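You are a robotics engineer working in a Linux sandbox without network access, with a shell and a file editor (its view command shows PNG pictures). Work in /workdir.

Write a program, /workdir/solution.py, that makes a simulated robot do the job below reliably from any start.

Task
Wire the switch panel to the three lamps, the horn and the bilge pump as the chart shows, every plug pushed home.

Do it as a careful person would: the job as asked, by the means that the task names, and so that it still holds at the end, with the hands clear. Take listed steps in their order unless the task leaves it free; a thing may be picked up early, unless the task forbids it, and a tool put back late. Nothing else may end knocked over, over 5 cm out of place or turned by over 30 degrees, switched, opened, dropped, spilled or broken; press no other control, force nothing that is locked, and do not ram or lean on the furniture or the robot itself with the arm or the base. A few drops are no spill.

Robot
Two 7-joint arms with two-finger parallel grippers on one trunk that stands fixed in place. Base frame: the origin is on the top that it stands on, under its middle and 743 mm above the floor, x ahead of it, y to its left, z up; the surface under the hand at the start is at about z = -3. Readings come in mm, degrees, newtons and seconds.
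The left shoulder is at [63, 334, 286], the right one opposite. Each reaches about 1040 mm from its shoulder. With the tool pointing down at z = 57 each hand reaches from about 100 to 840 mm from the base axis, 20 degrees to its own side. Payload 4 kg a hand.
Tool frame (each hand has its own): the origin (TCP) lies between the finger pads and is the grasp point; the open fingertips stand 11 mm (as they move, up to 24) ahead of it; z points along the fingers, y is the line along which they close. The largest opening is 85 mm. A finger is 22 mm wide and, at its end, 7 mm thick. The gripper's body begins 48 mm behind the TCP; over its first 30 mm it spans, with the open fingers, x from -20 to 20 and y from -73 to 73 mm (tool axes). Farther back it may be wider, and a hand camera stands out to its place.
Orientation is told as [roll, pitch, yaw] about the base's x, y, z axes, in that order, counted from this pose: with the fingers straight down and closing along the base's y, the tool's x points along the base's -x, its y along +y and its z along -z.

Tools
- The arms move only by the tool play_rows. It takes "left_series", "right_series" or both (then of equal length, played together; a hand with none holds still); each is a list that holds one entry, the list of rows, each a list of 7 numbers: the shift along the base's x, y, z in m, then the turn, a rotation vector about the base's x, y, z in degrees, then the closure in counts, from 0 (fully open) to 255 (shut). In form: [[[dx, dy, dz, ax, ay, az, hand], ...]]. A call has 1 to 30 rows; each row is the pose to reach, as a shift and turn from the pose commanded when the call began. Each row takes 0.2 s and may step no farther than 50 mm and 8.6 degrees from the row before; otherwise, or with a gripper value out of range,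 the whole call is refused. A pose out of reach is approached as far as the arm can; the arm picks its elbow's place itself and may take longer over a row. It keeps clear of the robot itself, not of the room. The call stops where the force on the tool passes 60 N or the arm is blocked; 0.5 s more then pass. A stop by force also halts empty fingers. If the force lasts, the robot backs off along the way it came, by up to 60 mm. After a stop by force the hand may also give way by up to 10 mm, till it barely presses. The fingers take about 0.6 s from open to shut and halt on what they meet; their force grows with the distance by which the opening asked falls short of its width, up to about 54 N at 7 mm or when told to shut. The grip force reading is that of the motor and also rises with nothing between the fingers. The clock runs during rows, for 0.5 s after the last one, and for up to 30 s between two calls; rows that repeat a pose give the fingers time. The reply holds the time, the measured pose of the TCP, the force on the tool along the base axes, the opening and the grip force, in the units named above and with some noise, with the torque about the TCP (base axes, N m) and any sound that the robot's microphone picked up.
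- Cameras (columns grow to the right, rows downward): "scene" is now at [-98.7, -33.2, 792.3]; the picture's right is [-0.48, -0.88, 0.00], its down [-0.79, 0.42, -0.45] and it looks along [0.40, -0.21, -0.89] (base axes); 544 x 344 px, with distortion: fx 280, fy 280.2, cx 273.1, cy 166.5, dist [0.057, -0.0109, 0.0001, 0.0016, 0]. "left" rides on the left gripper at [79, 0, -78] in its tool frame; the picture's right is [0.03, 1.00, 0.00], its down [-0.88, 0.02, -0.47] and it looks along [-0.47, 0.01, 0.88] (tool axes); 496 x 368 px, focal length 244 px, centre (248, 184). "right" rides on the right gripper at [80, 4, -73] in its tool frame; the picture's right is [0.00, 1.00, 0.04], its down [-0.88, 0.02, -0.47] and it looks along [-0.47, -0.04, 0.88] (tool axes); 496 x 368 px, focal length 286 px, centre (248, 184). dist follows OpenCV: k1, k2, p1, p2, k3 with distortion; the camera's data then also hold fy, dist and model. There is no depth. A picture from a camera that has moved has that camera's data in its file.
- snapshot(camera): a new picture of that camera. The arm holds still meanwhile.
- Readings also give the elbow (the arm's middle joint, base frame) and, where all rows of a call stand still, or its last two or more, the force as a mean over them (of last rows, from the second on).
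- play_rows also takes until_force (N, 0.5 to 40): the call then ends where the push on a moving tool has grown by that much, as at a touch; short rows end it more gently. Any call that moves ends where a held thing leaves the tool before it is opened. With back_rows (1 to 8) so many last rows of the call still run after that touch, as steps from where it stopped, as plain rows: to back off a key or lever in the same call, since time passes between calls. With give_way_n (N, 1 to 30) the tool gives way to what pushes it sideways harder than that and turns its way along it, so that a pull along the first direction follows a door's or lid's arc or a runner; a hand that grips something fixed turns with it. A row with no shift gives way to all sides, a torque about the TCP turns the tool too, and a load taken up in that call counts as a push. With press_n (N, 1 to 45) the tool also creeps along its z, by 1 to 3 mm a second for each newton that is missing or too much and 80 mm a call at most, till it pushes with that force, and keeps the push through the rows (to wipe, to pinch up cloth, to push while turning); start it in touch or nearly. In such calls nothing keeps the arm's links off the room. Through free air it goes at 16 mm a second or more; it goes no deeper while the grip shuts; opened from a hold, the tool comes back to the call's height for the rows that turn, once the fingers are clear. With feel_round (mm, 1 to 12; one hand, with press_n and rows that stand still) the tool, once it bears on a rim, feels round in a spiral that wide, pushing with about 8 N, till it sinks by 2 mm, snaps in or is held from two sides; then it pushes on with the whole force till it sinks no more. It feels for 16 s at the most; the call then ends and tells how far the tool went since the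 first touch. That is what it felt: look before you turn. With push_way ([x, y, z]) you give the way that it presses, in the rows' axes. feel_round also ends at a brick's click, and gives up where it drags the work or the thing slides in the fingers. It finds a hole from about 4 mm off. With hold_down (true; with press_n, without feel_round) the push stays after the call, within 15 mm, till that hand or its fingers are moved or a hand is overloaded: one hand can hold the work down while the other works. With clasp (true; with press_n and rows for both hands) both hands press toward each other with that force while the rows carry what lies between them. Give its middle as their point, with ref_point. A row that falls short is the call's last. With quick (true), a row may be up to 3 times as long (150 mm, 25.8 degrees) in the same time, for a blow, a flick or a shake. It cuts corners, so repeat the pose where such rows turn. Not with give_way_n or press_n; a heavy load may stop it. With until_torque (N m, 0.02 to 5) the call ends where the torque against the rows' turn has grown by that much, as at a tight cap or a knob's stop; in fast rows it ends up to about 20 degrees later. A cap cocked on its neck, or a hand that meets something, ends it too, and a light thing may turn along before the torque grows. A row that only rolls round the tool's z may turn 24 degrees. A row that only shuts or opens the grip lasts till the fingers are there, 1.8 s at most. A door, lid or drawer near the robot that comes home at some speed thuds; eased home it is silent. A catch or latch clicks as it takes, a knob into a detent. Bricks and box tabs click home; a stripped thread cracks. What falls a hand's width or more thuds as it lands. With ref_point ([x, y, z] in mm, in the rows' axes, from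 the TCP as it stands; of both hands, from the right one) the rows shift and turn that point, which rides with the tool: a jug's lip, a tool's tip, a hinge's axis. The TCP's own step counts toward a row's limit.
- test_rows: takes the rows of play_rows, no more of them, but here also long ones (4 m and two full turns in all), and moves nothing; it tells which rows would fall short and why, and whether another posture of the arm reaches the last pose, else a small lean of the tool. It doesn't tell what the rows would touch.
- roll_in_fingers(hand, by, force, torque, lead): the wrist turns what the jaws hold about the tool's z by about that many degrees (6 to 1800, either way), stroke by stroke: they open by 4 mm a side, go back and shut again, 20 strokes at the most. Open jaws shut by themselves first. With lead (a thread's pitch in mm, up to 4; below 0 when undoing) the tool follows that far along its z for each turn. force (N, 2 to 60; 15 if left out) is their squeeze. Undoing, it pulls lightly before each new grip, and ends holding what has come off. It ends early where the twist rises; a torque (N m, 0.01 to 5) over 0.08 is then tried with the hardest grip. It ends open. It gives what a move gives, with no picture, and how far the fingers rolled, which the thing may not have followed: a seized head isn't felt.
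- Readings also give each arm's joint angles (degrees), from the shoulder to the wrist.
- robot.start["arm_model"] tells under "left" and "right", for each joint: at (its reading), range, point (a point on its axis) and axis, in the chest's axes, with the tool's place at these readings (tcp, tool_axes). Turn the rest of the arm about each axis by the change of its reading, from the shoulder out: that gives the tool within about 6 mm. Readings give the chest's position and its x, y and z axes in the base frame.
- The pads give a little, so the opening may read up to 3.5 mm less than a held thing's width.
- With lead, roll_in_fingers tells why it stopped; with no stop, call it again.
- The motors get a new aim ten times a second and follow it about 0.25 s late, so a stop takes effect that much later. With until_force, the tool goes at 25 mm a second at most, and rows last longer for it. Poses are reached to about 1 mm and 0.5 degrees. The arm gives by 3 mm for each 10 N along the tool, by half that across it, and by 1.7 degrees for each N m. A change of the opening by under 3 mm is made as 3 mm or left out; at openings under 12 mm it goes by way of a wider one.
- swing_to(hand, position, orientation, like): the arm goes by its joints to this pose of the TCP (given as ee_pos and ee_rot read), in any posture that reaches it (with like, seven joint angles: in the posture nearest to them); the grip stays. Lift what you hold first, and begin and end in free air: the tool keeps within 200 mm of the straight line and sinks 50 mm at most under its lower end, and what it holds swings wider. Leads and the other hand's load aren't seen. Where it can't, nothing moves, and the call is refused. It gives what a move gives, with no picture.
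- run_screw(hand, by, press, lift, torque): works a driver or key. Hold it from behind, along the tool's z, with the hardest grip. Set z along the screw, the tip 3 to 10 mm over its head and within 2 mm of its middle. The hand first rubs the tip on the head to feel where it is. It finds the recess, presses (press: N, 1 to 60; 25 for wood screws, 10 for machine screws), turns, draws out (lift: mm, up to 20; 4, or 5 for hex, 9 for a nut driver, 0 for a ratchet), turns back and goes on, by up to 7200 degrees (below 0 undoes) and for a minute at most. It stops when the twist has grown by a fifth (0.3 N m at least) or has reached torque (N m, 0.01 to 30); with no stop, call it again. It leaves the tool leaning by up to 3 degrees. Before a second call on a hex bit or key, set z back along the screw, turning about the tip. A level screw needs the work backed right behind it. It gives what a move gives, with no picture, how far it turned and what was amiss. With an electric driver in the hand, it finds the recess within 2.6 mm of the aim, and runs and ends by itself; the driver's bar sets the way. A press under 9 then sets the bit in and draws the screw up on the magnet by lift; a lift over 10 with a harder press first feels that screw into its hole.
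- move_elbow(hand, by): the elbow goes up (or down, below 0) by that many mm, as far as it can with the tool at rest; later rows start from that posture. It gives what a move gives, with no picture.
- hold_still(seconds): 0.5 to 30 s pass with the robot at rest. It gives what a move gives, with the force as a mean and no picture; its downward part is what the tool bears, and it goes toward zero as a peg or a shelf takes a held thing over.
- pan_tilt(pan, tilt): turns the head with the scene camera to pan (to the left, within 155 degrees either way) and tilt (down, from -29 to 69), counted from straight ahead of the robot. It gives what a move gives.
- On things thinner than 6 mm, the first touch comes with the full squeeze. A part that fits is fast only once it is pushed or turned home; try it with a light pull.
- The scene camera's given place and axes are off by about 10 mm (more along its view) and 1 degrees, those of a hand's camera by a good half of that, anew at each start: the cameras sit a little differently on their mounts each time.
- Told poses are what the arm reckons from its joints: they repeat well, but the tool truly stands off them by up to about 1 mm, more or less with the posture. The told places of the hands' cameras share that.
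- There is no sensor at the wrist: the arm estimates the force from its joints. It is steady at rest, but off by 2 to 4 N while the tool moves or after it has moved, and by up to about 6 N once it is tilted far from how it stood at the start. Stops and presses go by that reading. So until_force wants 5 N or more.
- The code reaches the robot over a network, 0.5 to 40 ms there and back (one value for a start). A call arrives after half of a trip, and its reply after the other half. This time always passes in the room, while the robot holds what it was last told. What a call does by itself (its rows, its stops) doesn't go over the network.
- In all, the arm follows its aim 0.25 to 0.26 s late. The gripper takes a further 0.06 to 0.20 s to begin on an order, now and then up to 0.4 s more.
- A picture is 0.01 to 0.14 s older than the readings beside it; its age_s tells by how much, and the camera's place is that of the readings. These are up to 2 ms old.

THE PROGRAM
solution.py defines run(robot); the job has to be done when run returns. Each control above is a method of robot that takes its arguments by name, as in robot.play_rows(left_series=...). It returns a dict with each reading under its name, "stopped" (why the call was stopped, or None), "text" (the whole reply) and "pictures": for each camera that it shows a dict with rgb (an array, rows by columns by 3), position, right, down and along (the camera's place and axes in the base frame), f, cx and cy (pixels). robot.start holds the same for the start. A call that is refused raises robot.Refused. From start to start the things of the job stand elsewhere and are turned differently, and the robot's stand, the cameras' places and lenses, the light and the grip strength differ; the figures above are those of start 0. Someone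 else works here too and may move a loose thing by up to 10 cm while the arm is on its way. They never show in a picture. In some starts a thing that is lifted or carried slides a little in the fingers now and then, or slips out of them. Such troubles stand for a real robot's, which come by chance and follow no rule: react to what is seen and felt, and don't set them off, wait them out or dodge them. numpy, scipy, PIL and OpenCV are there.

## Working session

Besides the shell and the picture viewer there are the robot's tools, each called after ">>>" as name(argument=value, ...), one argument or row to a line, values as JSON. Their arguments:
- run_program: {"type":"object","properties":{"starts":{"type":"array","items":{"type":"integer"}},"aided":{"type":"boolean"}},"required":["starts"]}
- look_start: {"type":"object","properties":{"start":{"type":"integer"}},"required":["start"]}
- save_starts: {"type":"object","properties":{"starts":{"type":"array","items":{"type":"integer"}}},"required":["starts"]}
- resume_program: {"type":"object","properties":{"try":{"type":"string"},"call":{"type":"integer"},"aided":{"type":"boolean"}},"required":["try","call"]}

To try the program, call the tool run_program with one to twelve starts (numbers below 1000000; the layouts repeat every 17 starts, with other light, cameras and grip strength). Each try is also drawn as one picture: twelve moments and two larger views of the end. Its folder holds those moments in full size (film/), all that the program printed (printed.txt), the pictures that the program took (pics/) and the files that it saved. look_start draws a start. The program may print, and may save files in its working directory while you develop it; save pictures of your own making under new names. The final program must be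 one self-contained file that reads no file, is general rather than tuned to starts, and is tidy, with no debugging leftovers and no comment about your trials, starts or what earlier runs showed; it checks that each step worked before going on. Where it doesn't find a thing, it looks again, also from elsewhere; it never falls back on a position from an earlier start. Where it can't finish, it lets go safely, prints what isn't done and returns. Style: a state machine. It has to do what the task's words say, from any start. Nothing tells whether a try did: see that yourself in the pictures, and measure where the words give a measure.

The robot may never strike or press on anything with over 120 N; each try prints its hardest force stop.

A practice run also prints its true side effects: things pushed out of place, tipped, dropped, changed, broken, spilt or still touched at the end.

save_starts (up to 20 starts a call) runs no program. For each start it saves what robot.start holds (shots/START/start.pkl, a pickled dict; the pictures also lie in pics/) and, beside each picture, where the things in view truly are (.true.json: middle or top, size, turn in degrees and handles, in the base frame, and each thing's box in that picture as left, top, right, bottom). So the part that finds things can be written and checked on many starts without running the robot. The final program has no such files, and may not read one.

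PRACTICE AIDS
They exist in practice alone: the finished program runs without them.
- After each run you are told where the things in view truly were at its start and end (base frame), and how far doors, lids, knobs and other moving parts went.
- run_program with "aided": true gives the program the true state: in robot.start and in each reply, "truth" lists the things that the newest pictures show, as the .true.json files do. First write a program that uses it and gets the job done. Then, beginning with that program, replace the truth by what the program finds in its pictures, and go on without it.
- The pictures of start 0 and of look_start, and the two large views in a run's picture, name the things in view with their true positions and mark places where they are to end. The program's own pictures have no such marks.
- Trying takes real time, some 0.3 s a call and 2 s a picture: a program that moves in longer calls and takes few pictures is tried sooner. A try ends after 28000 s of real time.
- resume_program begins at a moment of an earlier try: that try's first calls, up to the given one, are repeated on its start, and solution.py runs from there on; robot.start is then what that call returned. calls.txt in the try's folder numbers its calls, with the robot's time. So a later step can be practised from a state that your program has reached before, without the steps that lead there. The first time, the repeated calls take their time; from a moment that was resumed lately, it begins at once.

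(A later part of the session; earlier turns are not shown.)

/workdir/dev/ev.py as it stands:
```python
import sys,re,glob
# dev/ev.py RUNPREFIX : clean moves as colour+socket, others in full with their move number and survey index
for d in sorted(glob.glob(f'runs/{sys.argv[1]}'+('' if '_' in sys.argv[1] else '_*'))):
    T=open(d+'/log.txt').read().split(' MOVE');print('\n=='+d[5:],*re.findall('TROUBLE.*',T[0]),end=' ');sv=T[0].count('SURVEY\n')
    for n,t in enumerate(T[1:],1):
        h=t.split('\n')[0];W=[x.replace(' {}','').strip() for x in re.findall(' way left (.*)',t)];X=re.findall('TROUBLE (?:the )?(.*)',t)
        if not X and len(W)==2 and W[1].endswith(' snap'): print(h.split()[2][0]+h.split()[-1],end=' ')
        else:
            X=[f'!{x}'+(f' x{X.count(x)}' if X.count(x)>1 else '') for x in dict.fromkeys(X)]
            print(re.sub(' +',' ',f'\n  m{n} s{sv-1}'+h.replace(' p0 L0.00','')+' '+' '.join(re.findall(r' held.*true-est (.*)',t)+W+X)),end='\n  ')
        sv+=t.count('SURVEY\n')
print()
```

```bash
cd /workdir && python3 dev/ev.py 016 | grep -v '^ *$'
```

```text
==016_start0 b3 b8 g9 g4 y1 y6 
 m7 s6 5.0 l r(-165,195,2 h33) w7 a0 g21 r0 p0 c0.6 -> r(-250,195,2 h33) !fingers closed to 2.0 mm, not on the red lead alone
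 m8 s7 5.1 l r(-163,225,2 h-28) w7 a0 g21 r0 p0 c0.6 -> r(-248,226,2 h-28) 
 m9 s8 5.1 l r(-249,197,2 h38) w7 a0 g21 r0 p0 c0.6 -> r(-269,89,2 h38) 
 m10 s9 5.1 l r(-260,100,2 h50) w7 a0 g21 r0 p0 c0.6 -> r(-295,39,2 h50) 
 m11 s10 4.9 l r(-223,68,7 h7 p0 L0.82) w15 a14 g29 r0 p0 c2.0 -> r(-198,-60,8 h7) 
 m12 s11 4.9 l r(-199,-59,8 h7 p0 L0.87) w15 a14 g29 r0 p0 c2.0 -> r(-198,-212,8 h7) 
  r5 r0 
 m15 s14 5.3 l w(-66,-19,8 h43 p0 L0.88) w15 a-19 g25 r0 p0 c2.5 -> w(-94,4,8 h43) 
  w2 
 m17 s16 0.2 l w(-171,-9,2 h38) w7 a0 g21 r0 p0 c0.6 -> w(-255,23,2 h38) 
 m18 s17 0.3 l w(-80,-77,2 h-4) w7 a0 g16 r0 p0 c1.2 -> w(-132,-95,2 h-4) 
 m19 s18 8.4 l w(-201,-26,2 h-74) w7 a0 g21 r0 p0 c0.6 -> w(-286,6,2 h-74) 
 m20 s19 -5.3 l w(-122,-98,8 h-57 p0 L0.82) w15 a-4 g29 r0 p0 c0.7 -> 7 !cord holds the plug back !left hand did not get there
 m21 s21 -4.2 r w(-98,-51,8 h-48 p0 L0.75) w15 a-4 g29 r0 p0 c1.8 -> 7 !cord holds the plug back
 m22 s22 0.7 r w(-162,-8,2 h44) w7 a0 g21 r0 p0 c1.1 -> w(-231,50,2 h44) 
 m23 s23 1.6 l w(-173,-67,2 h-10) w7 a0 g21 r0 p0 c2.3 -> w(-263,-66,2 h-10) 
  w7 
==016_start3 b3 b8 g9 g4 r0 r5 y6 y1 
 m9 s8 5.1 l w(-180,-94,2 h-44) w7 a0 g21 r0 p0 c0.7 -> w(-240,-91,2 h-44) 
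 m10 s9 5.3 l w(-209,-92,2 h-30) w7 a-0 g21 r0 p-5 c0.8 -> w(-261,-108,2 h-30) 
 m11 s10 2.1 l w(-195,-119,8 h-6 p0 L0.89) w16 a-8 g23 r0 p5 c2.1 -> 7 !fingers met something on the way down
  w7 w2 
==016_start5 y1 y6 r0 r5 
 m5 s4 2.3 r b(-99,-257,8 h-18 p0 L0.85) w15 a-4 g25 r0 p0 c1.0 -> 3 !fingers met something on the way down
  g9 g4 
 m8 s7 5.1 r b(-161,-279,2 h-7) w7 a0 g21 r0 p0 c0.5 -> b(-217,-402,2 h-7) 
  b3 b8 
 m11 s10 5.6 l w(-185,-172,2 h-21) w7 a0 g21 r0 p0 c0.7 -> w(-288,-101,2 h-21) 
 m12 s11 5.5 l w(-184,-79,2 h-57) w7 a0 g21 r0 p0 c0.6 -> w(-266,-57,2 h-57) 
  w7 w2 
==016_start7 r5 r0 w7 w2 b3 b8 y1 y6 
 m9 s8 1.3 l r(-14,375,36 h2 p-3 L0.76) w15 a-4 g29 r0 p-3 c1.3 -> 0 !cord holds the plug back
 m10 s9 5.3 l g(-175,43,2 h57) w7 a0 g21 r0 p0 c0.6 -> g(-274,60,2 h57) !green lead slipped out of the fingers
  g9 
 m12 s11 -5.0 r g(-109,28,12 h78 p0 L0.87) w15 a-4 g26 r0 p0 c1.0 -> 4 [1.1 0.8 7.9] yaw -58 tilt 93 11.1 11.2 felt 3.4 snap
 m13 s12 8.1 r r(-147,241,2 h47) w7 a0 g21 r0 p0 c0.7 -> r(-294,267,2 h47) 
 m14 s13 8.0 r r(-195,195,2 h-63) w7 a0 g21 r0 p0 c0.6 -> r(-318,173,2 h-63) !fingers closed to 1.1 mm, not on the red lead alone
 m15 s14 8.0 r r(-193,227,2 h47) w7 a0 g21 r0 p0 c0.7 -> r(-310,159,2 h47) !fingers closed to 1.5 mm, not on the red lead alone
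 m16 s15 8.2 r r(-175,162,2 h-51) w7 a0 g21 r0 p0 c0.6 -> r(-305,87,2 h-51) !fingers closed to 1.1 mm, not on the red lead alone
 m17 s16 8.7 l r(-163,148,2 h-41) w7 a0 g21 r0 p0 c1.1 -> r(-279,80,2 h-41) !fingers closed to 1.9 mm, not on the red lead alone
 m18 s17 0.6 l r(-14,94,35 h-5 p-10 L0.79) w15 a-4 g26 r0 p-10 c0.6 -> 0 -1.1 -0.7 -0.1 -0.3 !red plug did not snap home
 m19 s18 1.5 r r(-15,94,36 h-3 p-3 L0.78) w15 a0 g29 r0 p-3 c1.5 -> 0 -0.6 -1.0 -0.5 -0.0 !red plug did not snap home
 m20 s19 9.1 r r(-167,135,2 h-23) w7 a0 g18 r0 p5 c1.5 -> r(-315,161,2 h-23) !fingers closed to 0.4 mm, not on the red lead alone
 m21 s20 9.1 r r(-175,253,2 h23) w7 a0 g21 r0 p0 c0.7 -> r(-318,227,2 h23) !fingers closed to 1.9 mm, not on the red lead alone
 m22 s21 9.0 r r(-129,273,2 h19) w7 a0 g21 r0 p0 c0.7 -> r(-259,348,2 h19) !fingers closed to 1.1 mm, not on the red lead alone
==016_start8 y1 y6 r0 r5 w7 
 m6 s5 -2.1 l g(-37,-12,8 h-8 p0 L0.87) w15 a-4 g29 r0 p0 c0.6 -> g(-94,-108,8 h-8) 
  w2 b8 
 m9 s8 -1.4 r b(-42,-157,8 h6 p0 L0.87) w15 a-15 g27 r0 p-5 c1.5 -> b(-86,-60,8 h6) 
 m10 s9 -1.8 r g(-39,-80,8 h42 p0 L0.86) w15 a-4 g25 r0 p-5 c1.0 -> g(-126,-20,8 h42) 
  b3 g9 g4 
==016_start9 r5 r0 y1 y6 w7 w2 b3 b8 g9 g4 
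```

```bash
cd /workdir && wc -l src/*.py && ls dev
```

```text
   22 src/00_head.py
  133 src/10_geometry.py
  330 src/20_arm.py
  115 src/30_board.py
   71 src/35_sockets.py
   98 src/40_chart.py
  192 src/50_leads.py
  324 src/60_plan.py
  364 src/70_job.py
 1649 total
build.sh
collect.py
data7.py
debug.py
e_elbow.py
ed.py
ev.py
ev.sh
exp_base.py
geo.py
ins.py
mont.py
mv.py
replay.py
sol.py
sum.py
sv.py
t1.py
t_board.py
t_chart.py
t_close.py
t_col.py
t_lay.py
t_p2.py
t_p3.py
t_plan0.py
t_plug.py
t_rect.py
t_ring.py
t_sight.py
x1.py
```

```bash
cd /workdir && cat src/70_job.py
```

```text
# ---------------------------------------------------------------------------- the job

MOST_SETBACKS, MOST_SURVEYS = 25, 60
MOST_SETBACKS, MOST_SURVEYS = 10, 32  # DEBUG
TRAVEL_HEIGHT, CARRY_HEIGHT, STAND_OFF = 115.0, 66.0, 17.0
SETTLING = (-1.0, 0.0, 0.7)  # How a plug shifts as the pads close on it, in tool axes.
# A plug's way home while its pin is just clear of the face, and once it has sunk into the hole.
PIN_CLEAR, PIN_SUNK = 13.0, 6.5
# Views of the panel that fix the board and a hand's camera: heading from the board's, roll, pitch, distance.
PANEL_VIEWS = ((0, 0, -15, 195), (35, 0, -15, 190), (-35, 0, -15, 190), (0, -25, -15, 195), (0, 25, -15, 195),
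               (0, 0, -30, 230))
# Views of the table before the board, and more for when a plug is not found: x, y, pitch.
TABLE_VIEWS = ((-150, -210, 5), (-150, -40, 25), (-150, 130, 5), (-150, 300, 25))
MORE_VIEWS = ((-170, -330, 25), (-260, -120, 25), (-260, 45, 35), (-260, 210, 25), (-170, 420, 15))


class State(enum.Enum):
    LOCATE = enum.auto()
    CALIBRATE = enum.auto()
    READ_CHART = enum.auto()
    SURVEY = enum.auto()
    GRASP = enum.auto()
    CARRY = enum.auto()
    FIND_HOLE = enum.auto()
    PUSH = enum.auto()
    RELEASE = enum.auto()
    LAY_DOWN = enum.auto()
    RECOVER = enum.auto()
    FINISH = enum.auto()
    END = enum.auto()


class Job:
    """The state machine: each state's method does its step, checks it and returns the next state."""

    def __init__(self, robot):
        self.rig = Rig(robot)
        self.arms = [Arm(self.rig, hand) for hand in HANDS]
        self.workers, self.arm = [], None
        self.board, self.mounts, self.wiring = None, None, None
        self.hue_shifts = dict.fromkeys(HANDS, 0.0)
        self.filled = {}
        self.failures = []
        self.planner, self.move, self.hold = None, None, None
        self.straight, self.idle_force = None, None
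        self.setbacks, self.surveys, self.last_trouble = 0, 0, None

    def run(self):
        state = State.LOCATE
        while state is not State.END:
            log(state.name)  # DEBUG
            try:
                state = getattr(self, state.name.lower())()
            except Trouble as trouble:
                self.last_trouble = trouble
                log('TROUBLE', trouble)  # DEBUG
                self.setbacks += 1
                if state is State.FINISH:
                    state = State.END
                else:
                    state = State.RECOVER if self.setbacks <= MOST_SETBACKS else State.FINISH
        self.report()

    def report(self):
        unwired = [colour for colour in COLOURS if list(self.filled.values()).count(colour) < 2]
        if unwired:
            print(f"Not wired: {', '.join(unwired)}. Last setback: {self.last_trouble}.")
        else:
            print("All five leads are wired.")

    # ---- helpers

    def height(self, above_table):
        return self.board.origin[2] + above_table

    def parking(self, arm):
        bearing, distance, height = (35, 340, 350) if arm in self.workers else (-12, 300, 430)
        return Pose(arm.shoulder * (1, 1, 0) + distance * along(bearing * arm.side) + height * UP, 0.0)

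    def take_turn(self, arm):
        """Give the table to this arm, parking the other one."""
        if self.arm not in (None, arm):
            self.arm.travel(self.parking(self.arm), self.height(220))
        self.arm = arm

    def view_of(self, target, distance, heading, roll, pitch, off_axis):
        """A picture of a place in the board frame, from the hand whose turn it is."""
        pose = self.arm.viewpoint(self.board.world(target), distance, self.board.heading + heading, roll, pitch,
                                  off_axis)
        far = np.linalg.norm(pose.position - self.arm.position) > 120
        self.arm.travel(pose, self.height(160 if far else 0), FULL_GAP)
        return self.arm.look()

    def sight(self, view, **options):
        return Sight(view.corrected(self.mounts[view.hand]), self.board, self.hue_shifts[view.hand], **options)

    def look_over_table(self, places):
        aside = 25 * (self.surveys % 3 - 1)
        places = places[::-1] if self.board.local(self.arm.position)[1] > 45 else places
        return [self.sight(self.view_of((x, y + aside, 0), 350, 0, 0, pitch, 17)) for x, y, pitch in places]

    def holding(self):
        return self.hold is not None and self.arm.gap > self.move.grip.width / 3

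    def pose_for(self, plug, roll=0.0):
        grip = self.move.grip
        return carrying(plug, self.hold, roll, grip.pose.pitch - grip.plug.pitch)

    def home(self):
        return seat(self.board, self.move.grip.plug.colour, self.move.socket)

    def way_home(self):
        return self.home().position - self.arm.position - self.arm.axes @ self.hold

    def press(self, limit, give):
        """Push inward step by step up to a force or the plug's snap, yielding sideways by `give` mm a newton."""
        inward = along(self.board.heading)
        for _ in range(20):
            force = self.arm.force - self.idle_force
            missing = limit + force @ inward
            if missing < 1 or "snap" in self.rig.sounds or self.way_home() @ inward < -4:
                break
            step = np.clip(missing / 5 + 1.5, 0, 4.5) * inward + give * (force - force @ inward * inward)
            if not self.arm.nudge(step / 2, step, toward=self.straight):
                break

    def draw_along(self, *poses, step=20.0):
        """Carry what is held through the poses, gently; False if its cord holds it back."""
        arrived = all(self.arm.move(pose, step=step, until_force=10) for pose in poses)
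        if not self.holding():
            raise Trouble(f"the {self.move.grip.plug.colour} lead slipped out of the fingers")
        return arrived

    def let_go(self):
        """Open the fingers a little and draw them up out of the leads."""
        self.hold = None
        self.arm.set_gap(max(self.arm.gap + 9, 14))
        self.arm.withdraw(HOVER)

    # ---- states

    def locate(self):
        """Find the board from the head, and put the arms that can work at it into their working posture."""
        for target in (None, (450, 0, 0), (400, -250, 0), (400, 250, 0), (650, -50, 0)):
            if target:
                self.rig.turn_head(np.array(target, float))
            self.board = find_board(self.rig.look_from_head(), self.rig.readings)
            if self.board:
                break
        else:
            for arm in self.arms:
                arm.go(self.parking(arm))
            raise Trouble("the board is not in view")
        self.workers = [arm for arm in reversed(self.arms) if self.board.local(arm.shoulder)[0] < 0]
        for arm in sorted(self.arms, key=lambda arm: -arm.side * arm.position[1]):
            if arm in self.workers and not arm.flipped:
                arm.swing(self.parking(arm))
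            arm.travel(self.parking(arm), self.height(220))
        self.arm = None
        self.rig.turn_head(self.board.world((0, 45, 0)))
        self.board = replace(find_board(self.rig.look_from_head(), self.rig.readings) or self.board, scale=1.0)
        return State.CALIBRATE

    def calibrate(self):
        """Measure the sockets and the hand cameras' mounts from several views of the sockets."""
        rough, sightings = self.board, []
        mounts = dict.fromkeys(HANDS, np.zeros(6))
        for arm in self.workers:
            self.take_turn(arm)
            devices = [y for y in (np.mean(DEVICE_SOCKETS[:3]), np.mean(DEVICE_SOCKETS[3:]))
                       if len(self.workers) == 1 or y * arm.side > 0]
            for y, (heading, roll, pitch, distance) in [(0, view) for view in PANEL_VIEWS] + [
                    (y, (0, 0, -15, 215)) for y in devices]:
                view = self.view_of((0, y, SOCKET_HEIGHT), distance + 25 * (self.setbacks % 3), heading, roll, pitch, 32)
                pixels = sight_sockets(view.corrected(mounts[arm.hand]), self.board, 22 if sightings else 60)
                keep('socket', view=view, board=self.board); log(' sockets', list(pixels))  # DEBUG
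                if not sightings and not set(range(len(PANEL_SOCKETS))) <= set(pixels):
                    raise Trouble("the panel's sockets are not where they were expected")
                if pixels:
                    sightings.append((view, pixels))
                    self.board, mounts, miss = adjust(rough, sightings)
            if sum(view.hand == arm.hand for view, _ in sightings) < 4 or miss > 1.0:
                raise Trouble("the views of the sockets do not agree")
        self.mounts = mounts
        log(' board', self.board.origin, self.board.heading, self.board.scale, miss, mounts)  # DEBUG
        return State.READ_CHART

    def read_chart(self):
        """Read which lead joins which two sockets."""
        self.take_turn(self.workers[-1 - self.setbacks % len(self.workers)])
        aside = (self.setbacks + 1) % 3 - 1
        views = [self.view_of((13, y + 20 * aside, BLOCK_TOP), 260, 0, 0, 0, 15) for y in (285, 0, -240)]
        views.append(self.view_of(CHART_NAMES + (0, 60 * aside - 30, 0), 370 + 10 * self.setbacks, 0, 0, -25, 21))
        *labels, chart = [view.corrected(self.mounts[view.hand]) for view in views]
        keep('chart', view=chart, labels=labels, board=self.board)  # DEBUG
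        self.wiring = wiring_from(read_chart(chart, self.board), read_labels(labels, self.board))
        log(' wiring', self.wiring, DEBUG['likeness'].max(0).round(2).tolist())  # DEBUG
        return State.SURVEY

    def survey(self):
        """See which plugs are home and where the others lie, and choose the next move."""
        self.move = None
        self.surveys += 1
        sights = self.look_over_table(TABLE_VIEWS)
        self.hue_shifts[self.arm.hand] = hue_shift_of(sights)
        for sight in sights:
            sight.sort(self.hue_shifts[self.arm.hand])
        self.filled = {socket: colour for socket, colour in self.filled.items()
                       if not is_missing(sights, seat(self.board, colour, socket))}
        if len(self.filled) == 2 * len(COLOURS) or self.surveys > MOST_SURVEYS:
            keep_survey(self, sights)  # DEBUG
            return State.FINISH
        seated = [seat(self.board, colour, socket) for socket, colour in self.filled.items()]
        survey = Survey(sights, self.board, seated)
        if len(survey.plugs + seated) < 2 * len(COLOURS):
            survey = Survey(sights + self.look_over_table(MORE_VIEWS), self.board, seated)
        keep_survey(self, survey.sights)  # DEBUG
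        self.planner = Planner(survey, self.workers, self.wiring, self.filled, self.failures)
        self.move = self.planner.next_move(self.arm)
        if self.move is None:
            self.take_turn(self.workers[self.surveys % len(self.workers)])
            raise Trouble("no loose plug can be taken")
        log_move(self)  # DEBUG
        return State.GRASP

    def grasp(self):
        """Look again from close above, then take the plug or cord."""
        grip, arm = self.move.grip, self.move.grip.arm
        self.take_turn(arm)
        arm.travel(grip.pose.shifted(-HOVER * grip.pose.axes[:, 2]), self.height(TRAVEL_HEIGHT), grip.gap)
        sight = self.sight(arm.look(), hidden_value=0.0)
        keep('close', view=sight.view)  # DEBUG
        if grip.width > 10:
            plug = fit_plug([sight] + self.planner.survey.sights, self.board, grip.plug)
            log_fit(self, plug)  # DEBUG
            if plug.likeness < 0.5 or np.linalg.norm(plug.position - grip.plug.position) > 5:
                self.move = None
                raise Trouble(f"the {plug.colour} plug is not where it was seen")
            pose = replace(grip.pose.shifted(plug.position - grip.plug.position), heading=plug.heading,
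                           pitch=grip.pose.pitch + plug.pitch - grip.plug.pitch)
            grip = self.move.grip = replace(grip, plug=plug, pose=pose)
        arm.go(grip.pose.shifted(-(HOVER - 8) * grip.pose.axes[:, 2]))
        arm.move(grip.pose, step=5.0, until_force=7)
        if np.linalg.norm(arm.position - grip.pose.position) > 3:
            raise Trouble("the fingers met something on the way down")
        arm.set_gap(0)
        # A plug that lies on an edge is held across its diagonal.
        if not (0.85 * grip.width < arm.gap < 1.5 * grip.width if grip.width > 10 else 2 < arm.gap < 11):
            raise Trouble(f"the fingers closed to {arm.gap:.1f} mm, not on the {grip.plug.colour} lead alone")
        self.hold = (grip.plug.position - arm.position) @ arm.axes * (1, 0, 1) + SETTLING
        return State.LAY_DOWN if self.move.socket is None else State.CARRY

    def carry(self):
        """Bring the plug before its socket, over the other leads."""
        home = self.home()
        inward, start = along(home.heading), self.arm.pose
        roll = roll_at(self.arm, self.board, home, self.hold, self.pose_for(home).pitch)
        if roll is None:
            raise Trouble("the socket is out of reach with this hold")
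        self.rig.sounds, self.straight, self.idle_force = "", start.axes, self.arm.force
        if np.linalg.norm(self.way_home()) < 12:
            return State.PUSH
        before = self.pose_for(home, roll).shifted(-STAND_OFF * inward)
        self.straight = before.axes
        height = self.height(CARRY_HEIGHT + GRIP_DEPTH)
        back = min(-75 - self.board.local(start.position)[0], 0) * inward
        way = [start.at_height(height), start.at_height(height).shifted(back),
               before.at_height(height).shifted(-45 * inward), before.at_height(height), before]
        if not self.draw_along(*way):
            raise Trouble("the cord holds the plug back")
        log_held(self, self.sight(self.arm.look(), hidden_value=0.0))  # DEBUG
        return State.FIND_HOLE

    def find_hole(self):
        """Line the pin up, set it on the socket's rim and circle with it so that it settles in the middle."""
        arm, inward, left = self.arm, along(self.board.heading), along(self.board.heading + 90)
        for _ in range(3):
            miss = self.way_home() - PIN_CLEAR * inward
            if np.linalg.norm(np.cross(miss, inward)) < 0.3 and abs(miss @ inward) < 2:
                break
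            arm.nudge(miss, toward=self.straight)
        self.idle_force = arm.force
        self.press(6, 0.0)
        arm.nudge(*[min(1.5 + angle / 300, 3.4) * along(angle)[:2] @ (left, UP) for angle in range(0, 860, 36)],
                  np.zeros(3))
        log(' way left', round(self.way_home() @ inward, 1), {})  # DEBUG
        return State.PUSH

    def push(self):
        """Push the plug till it snaps home: straight, then after feeling round, then leaning in case it lies askew."""
        arm, inward, straight = self.arm, along(self.board.heading), self.straight
        for attempt, lean in enumerate((0, 0, -5, -10, 5)):
            outside = self.way_home() @ inward > PIN_SUNK
            if outside and attempt > 1 or not self.holding():
                break
            if attempt == 1:
                if not outside:
                    continue
                arm.feel_round(inward)
                log(' way left', 'felt', {})  # DEBUG
            self.straight = straight @ turn("y", lean)
            if attempt:
                arm.pivot(self.board.sockets()[self.move.socket], self.straight)
            self.press(46, 0.2)
            arm.relax()
            log(' way left', round(self.way_home() @ inward, 1), self.rig.sounds)  # DEBUG
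            if "snap" in self.rig.sounds:
                log(' hole', -self.way_home() @ turn("z", self.board.heading))  # DEBUG
                return State.RELEASE
        raise Trouble(f"the {self.move.grip.plug.colour} plug did not snap home")

    def release(self):
        """Let go of the plug that is home."""
        self.filled[self.move.socket] = self.move.grip.plug.colour
        self.let_go()
        return State.SURVEY

    def lay_down(self):
        """Leave what is held at a free place on the table."""
        grip, start = self.move.grip, self.arm.pose
        place = self.pose_for(self.move.place).shifted(2 * UP)
        if grip.width < 10:
            way = [start.shifted(6 * UP), place.shifted(4 * UP)]
        else:
            height = self.height(CARRY_HEIGHT + GRIP_DEPTH)
            way = [start.at_height(height), place.at_height(height), place]
        self.draw_along(*way, step=20.0 if grip.width < 10 else 2.5)
        self.failures.append((self.arm.hand, grip.pose.position))
        self.let_go()
        return State.SURVEY

    def recover(self):
        """Free the hand after a setback and take the job up again where it stands."""
        if self.mounts is None:
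            return State.LOCATE
        if self.wiring is None:
            return State.READ_CHART
        if self.move and self.holding() and self.move.socket is not None:
            back = min(-50 - self.board.local(self.arm.position)[0], 0) * along(self.board.heading)
            self.move = replace(self.move, socket=None, place=self.planner.free_place(self.move.grip))
            self.arm.move(self.arm.pose.shifted(back), step=5.0, until_force=35)
            if self.move.place and self.holding():
                return State.LAY_DOWN
        if self.move:
            self.failures.append((self.move.grip.arm.hand, self.move.grip.pose.position))
        self.move = None
        if self.arm.asked_gap == 0 or self.arm.position[2] < self.height(70):
            self.let_go()
        return State.SURVEY

    def finish(self):
        """Let go of anything held and take the hands clear."""
        if self.arm:
            if self.arm.asked_gap == 0:
                self.let_go()
            self.take_turn(None)
        return State.END


def run(robot):
    DEBUG['live'] = True  # DEBUG
    Job(robot).run()
```

```bash
cd /workdir && cat src/50_leads.py src/00_head.py
```

```text
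# ---------------------------------------------------------------------------- the leads

# A plug at its nominal size. Its frame has its origin in the body's middle and x along the pin.
BODY_END, BODY_HALF, PIN_END, BOOT_END, CORD_RADIUS = 14.0, 7.7, 24.0, -25.0, 2.5
HUES = {"red": -6.0, "brown": -39.0, "yellow": -82.0, "green": -147.0}


class Sight:
    """A hand camera's view, sorted into maps of the leads' colours and of what is dark; NaN where hidden."""

    def __init__(self, view, board, hue_shift=0.0, hidden_value=np.nan):
        self.view, self.hidden_value = view, hidden_value
        rgb = cv2.GaussianBlur(view.rgb.astype(np.float32), (0, 0), 0.6)
        self.hidden = view.outline(gripper_solids(view.tcp, view.tool, view.gap, 0.5)[1:])
        on_board = view.outline([board.world(box((PLANK[0][0] - 1, 600), PLANK[1], PLANK[2])), *board.blocks()])
        self.table = view.outline([board.world(box((-300, -20), (-340, 430), (0,)))]) & ~self.hidden
        rgb /= np.median(rgb[self.table if self.table.sum() > 500 else ~self.hidden], axis=0)
        tint = tint_of(rgb)
        self.hue = np.degrees(np.arctan2(tint[..., 1], tint[..., 0]))
        self.vividness = np.linalg.norm(tint, axis=-1) * ramp(rgb.max(axis=-1), 0.25, 0.45)
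        grey = rgb.mean(axis=-1)
        bare = ((self.vividness < 0.13) & (grey > 0.55) & ~self.hidden & ~on_board).astype(np.float32)
        around = (cv2.blur(grey * bare, (45, 45)) + 1e-3) / (cv2.blur(bare, (45, 45)) + 1e-3)
        window = 2 * int(min(28 * view.focal[0] / (view.position[2] - board.origin[2]), 60)) + 1
        level = cv2.medianBlur(np.clip(160 * np.where(bare > 0, grey, around), 1, 255).astype(np.uint8), window)
        self.shade = grey * 160 / level
        self.on_board = on_board
        self.sort(hue_shift)

    def sort(self, hue_shift):
        hues = np.array(list(HUES.values())) + hue_shift * np.array([1.0, 0.9, 0.4, 0.4])
        off = np.abs(wrap(self.hue[..., None] - hues))
        vivid = (off.min(axis=-1) < 30) * self.vividness
        self.maps = {colour: (off.argmin(axis=-1) == index) * ramp(vivid, *span) for index, (colour, span)
                     in enumerate(zip(HUES, ((0.2, 0.6), (0.14, 0.34), (0.25, 0.75), (0.18, 0.5))))}
        neutral = ramp(self.vividness, 0.24, 0.12)
        self.maps["white"] = ramp(self.shade, 1.09, 1.25) * neutral
        taken = np.max([*self.maps.values(), 2 * cv2.blur(self.maps["white"] ** 2, (3, 3))], axis=0)
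        self.maps["taken"] = np.where(self.on_board, np.nan, taken)
        self.maps["dark"] = ramp(self.shade, 0.7, 0.48) * ramp(self.vividness, 0.5, 0.25)
        self.maps = {name: np.where(self.hidden, self.hidden_value, image).astype(np.float32)
                     for name, image in self.maps.items()}

    def at(self, name, points):
        return self.view.sample(self.maps[name], points, np.nan)


def hue_shift_of(sights):
    """How far the red and the brown lead lie off their nominal hues."""
    hues = np.concatenate([sight.hue[sight.table & (sight.vividness > 0.35)] for sight in sights])
    return max(np.arange(-16.0, 17.0), key=lambda shift: -0.01 * abs(shift) + sum(
        np.sqrt(np.exp(-((hues - HUES[colour] - shift) / 7) ** 2).sum()) for colour in ("red", "brown")))


@dataclass
class Plug:
    colour: str
    position: np.ndarray
    heading: float
    pitch: float = 0.0
    likeness: float = 0.0

    @property
    def frame(self):
        return turn("ZY", self.heading, self.pitch)

    def world(self, points):
        return self.position + points @ self.frame.T

    def solids(self, half):
        """The body, this wide to either side, and the line of its pin and boot, as generous convex solids."""
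        return [self.world(box((-18, 18), (-half, half), (-half, half))), self.world(box((-36, 28), (-6, 6), (-6, 6)))]

    def surface(self):
        """Points on the body's edges and along the boot and the pin."""
        body = box(np.linspace(-BODY_END, BODY_END, 9), (-BODY_HALF, BODY_HALF), (-BODY_HALF, BODY_HALF))
        return self.world(np.vstack([body, box(np.linspace(BOOT_END, PIN_END, 13), (-3, 3), (0,))]))


def seat(board, colour, socket):
    """A plug as it stands when it is home in this socket."""
    return Plug(colour, board.sockets()[socket] - BODY_END * board.scale * along(board.heading), board.heading)


def is_missing(sights, plug):
    """Whether sights show the place of a plug and none of them shows its colour there."""
    top = plug.world(box((-8, -4, 0, 4, 8), (-3, 0, 3), (BODY_HALF,)))[None]
    return np.fmax.reduce([sight.at(plug.colour, top).mean() for sight in sights]) < 0.2


def plug_likeness(sights, colour, positions, frames, scale):
    """How well a plug at each of these poses explains the sights that show it whole, from 0 to 1."""
    steps = np.linspace(-3.5, 3.5, 8)
    weights = -steps * np.exp(-steps ** 2 / 6)
    weights /= weights.clip(0).sum()
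    rim = np.vstack([box((-10, -5, 0, 5, 10), (-BODY_HALF, BODY_HALF), (7,)), box((BODY_END,), (-4.5, 4.5), (7,)),
                     box((-BODY_END,), (-1.5, 1.5), (6,))])
    outward = np.where(np.abs(rim[:, :1]) == BODY_END, np.sign(rim) * (1, 0, 0), np.sign(rim) * (0, 1, 0))
    top, stub = box((-9, -3, 3, 9), (-4, 0, 4), (BODY_HALF,)), box((-28, -32), (-6.5, 0, 6.5), (1,))
    boot = box((-18.5, -20, -21.5), (-1, 1), (2,))
    total, count = np.zeros(len(positions)), np.zeros(len(positions))

    def at(sight, name, points):
        return sight.at(name, positions[:, None] + scale * points @ frames.transpose(0, 2, 1))

    for sight in sights:
        camera = ((sight.view.position - positions)[:, None] @ frames)[:, 0]
        edges = np.repeat(rim[None], len(positions), axis=0)
        if colour != "white":  # Only the top of a white plug stands out from the table.
            edges[:, :-2, 2] *= np.where(((camera[:, None] - rim) * outward).sum(axis=-1) > 0, -1, 1)[:, :-2]
        across = (edges[:, :, None] + steps[:, None] * outward[:, None]).reshape(len(positions), -1, 3)
        contrast = at(sight, colour, across).reshape(len(positions), -1, len(steps)) @ weights
        cord = at(sight, colour, stub).reshape(-1, 2, 3).mean(axis=1)
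        likeness = (0.4 * contrast.mean(axis=1) + 0.25 * at(sight, colour, top).mean(axis=1)
                    + 0.25 * at(sight, "dark", boot).mean(axis=1) + 0.1 * (cord.max(axis=1) - 2 * cord.min(axis=1)))
        weight = np.isfinite(likeness) / (camera ** 2).sum(axis=-1)
        total, count = total + weight * np.nan_to_num(likeness), count + weight
    return total / (count + 1e-12)


def fit_plug(sights, board, guess, steps=(2.0, 2.0, 2.0, 8.0, 6.0)):
    """The plug's pose near a guess; it lies flat on the table unless the sights show otherwise."""
    rest = board.origin[2] + BODY_HALF * board.scale

    def plug_at(p):
        return replace(guess, position=guess.position + turn("z", guess.heading) @ p[:3],
                       heading=guess.heading + p[3], pitch=guess.pitch + p[4])

    def score(p):
        plug = plug_at(p)
        lift, tilt = plug.position[2] - rest, abs(np.sin(np.radians(plug.pitch))) * BODY_END
        return (plug_likeness(sights, plug.colour, plug.position[None], plug.frame[None], board.scale)[0]
                - 0.03 * np.tanh(abs(lift) / 3) - 0.03 * np.tanh(tilt / 3) - 0.05 * max(tilt - lift, 0))

    best, likeness = climb(score, np.zeros(5), steps, 4)
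    return replace(plug_at(best), likeness=likeness)


class Survey:
    """What several sights show of the table before the board."""

    def __init__(self, sights, board, seated):
        self.sights, self.board = sights, board
        self.plugs = [plug for colour in COLOURS for plug in self.find_plugs(colour, seated)]

    def agreed(self, name, points, unseen=0.0, without=()):
        """The least value of a map among the nearer sights that show each point clear of the solids `without`."""
        values = np.array([sight.at(name, points) for sight in self.sights])
        away = np.array([np.linalg.norm((points - sight.view.position)[..., :2], axis=-1) for sight in self.sights])
        values[away > np.where(np.isnan(values), np.inf, away).min(axis=0) + 190] = np.nan
        for sight, value in zip(self.sights, values) if len(without) else ():
            value[sight.view.sample(sight.view.outline(without).astype(np.float32), points) > 0.5] = np.nan
        return np.nan_to_num(np.fmin.reduce(values), nan=unseen)

    def layer(self, height, cell=2.0):
        return self.board.world(lattice((-14, 540, height), (-cell, 0, 0), (0, -cell, 0),
                                        int(380 / cell), int(1000 / cell)))

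    def find_plugs(self, colour, seated):
        """The loose plugs of a colour; `seated` holds the plugs that are known to be in sockets."""
        known = [plug for plug in seated if plug.colour == colour]
        middles = []
        for height in BODY_HALF + np.array([0.0, 7.0, 15.0, 22.0, 29.0]) if len(known) < 2 else ():
            grid = self.layer(height)
            filled = cv2.blur(self.agreed(colour, grid + (BODY_HALF - 1) * UP), (5, 5))
            middles += list(grid[filled > 0.7][::1 if height == BODY_HALF else 3])
        if not middles:
            return []
        middles = np.array(middles[::1 + len(middles) // 1000])
        headings = np.tile(np.arange(0.0, 360.0, 15.0), len(middles))
        middles = np.repeat(middles, 24, axis=0)
        scores = plug_likeness(self.sights, colour, middles, turn("z", headings), self.board.scale)
        scores -= 0.08 * (self.board.local(middles)[:, 2] > BODY_HALF + 1)
        found = []

        def unexplained(points):
            bodies = [plug.solids(BODY_HALF + 1)[0] for plug in known + found]
            return self.agreed(colour, points[None] + (BODY_HALF - 1) * UP, without=bodies)[0] > 0.4

        for _ in range(4):
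            scores *= unexplained(middles)
            best = scores.argmax()
            if scores[best] < 0.4 or len(known + found) == 2:
                break
            scores[np.linalg.norm(middles - middles[best], axis=-1) < 10] = 0
            plug = max((fit_plug(self.sights, self.board, Plug(colour, middles[best], headings[best] + about))
                        for about in (0, 180)), key=lambda fit: fit.likeness)
            if plug.likeness > 0.55 and unexplained(plug.world(box((-8, 0, 8), (0,), (0,)))).sum() > 1:
                found.append(plug)
        return found
"""Wire the switch panel to the lamps, the horn and the bilge pump as the chart shows.

Units are mm, degrees, newtons and seconds. The board frame has its origin on the table under
the middle of the panel's front face, x into the sockets, y to the left and z up.
"""
import enum
import functools
import itertools
from dataclasses import dataclass, field, replace

import cv2
import numpy as np
from scipy import ndimage, optimize
from scipy.spatial import cKDTree
from scipy.spatial.transform import Rotation

HANDS = ("left", "right")
COLOURS = ("red", "yellow", "white", "brown", "green")


class Trouble(Exception):
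    """A step did not work."""
```

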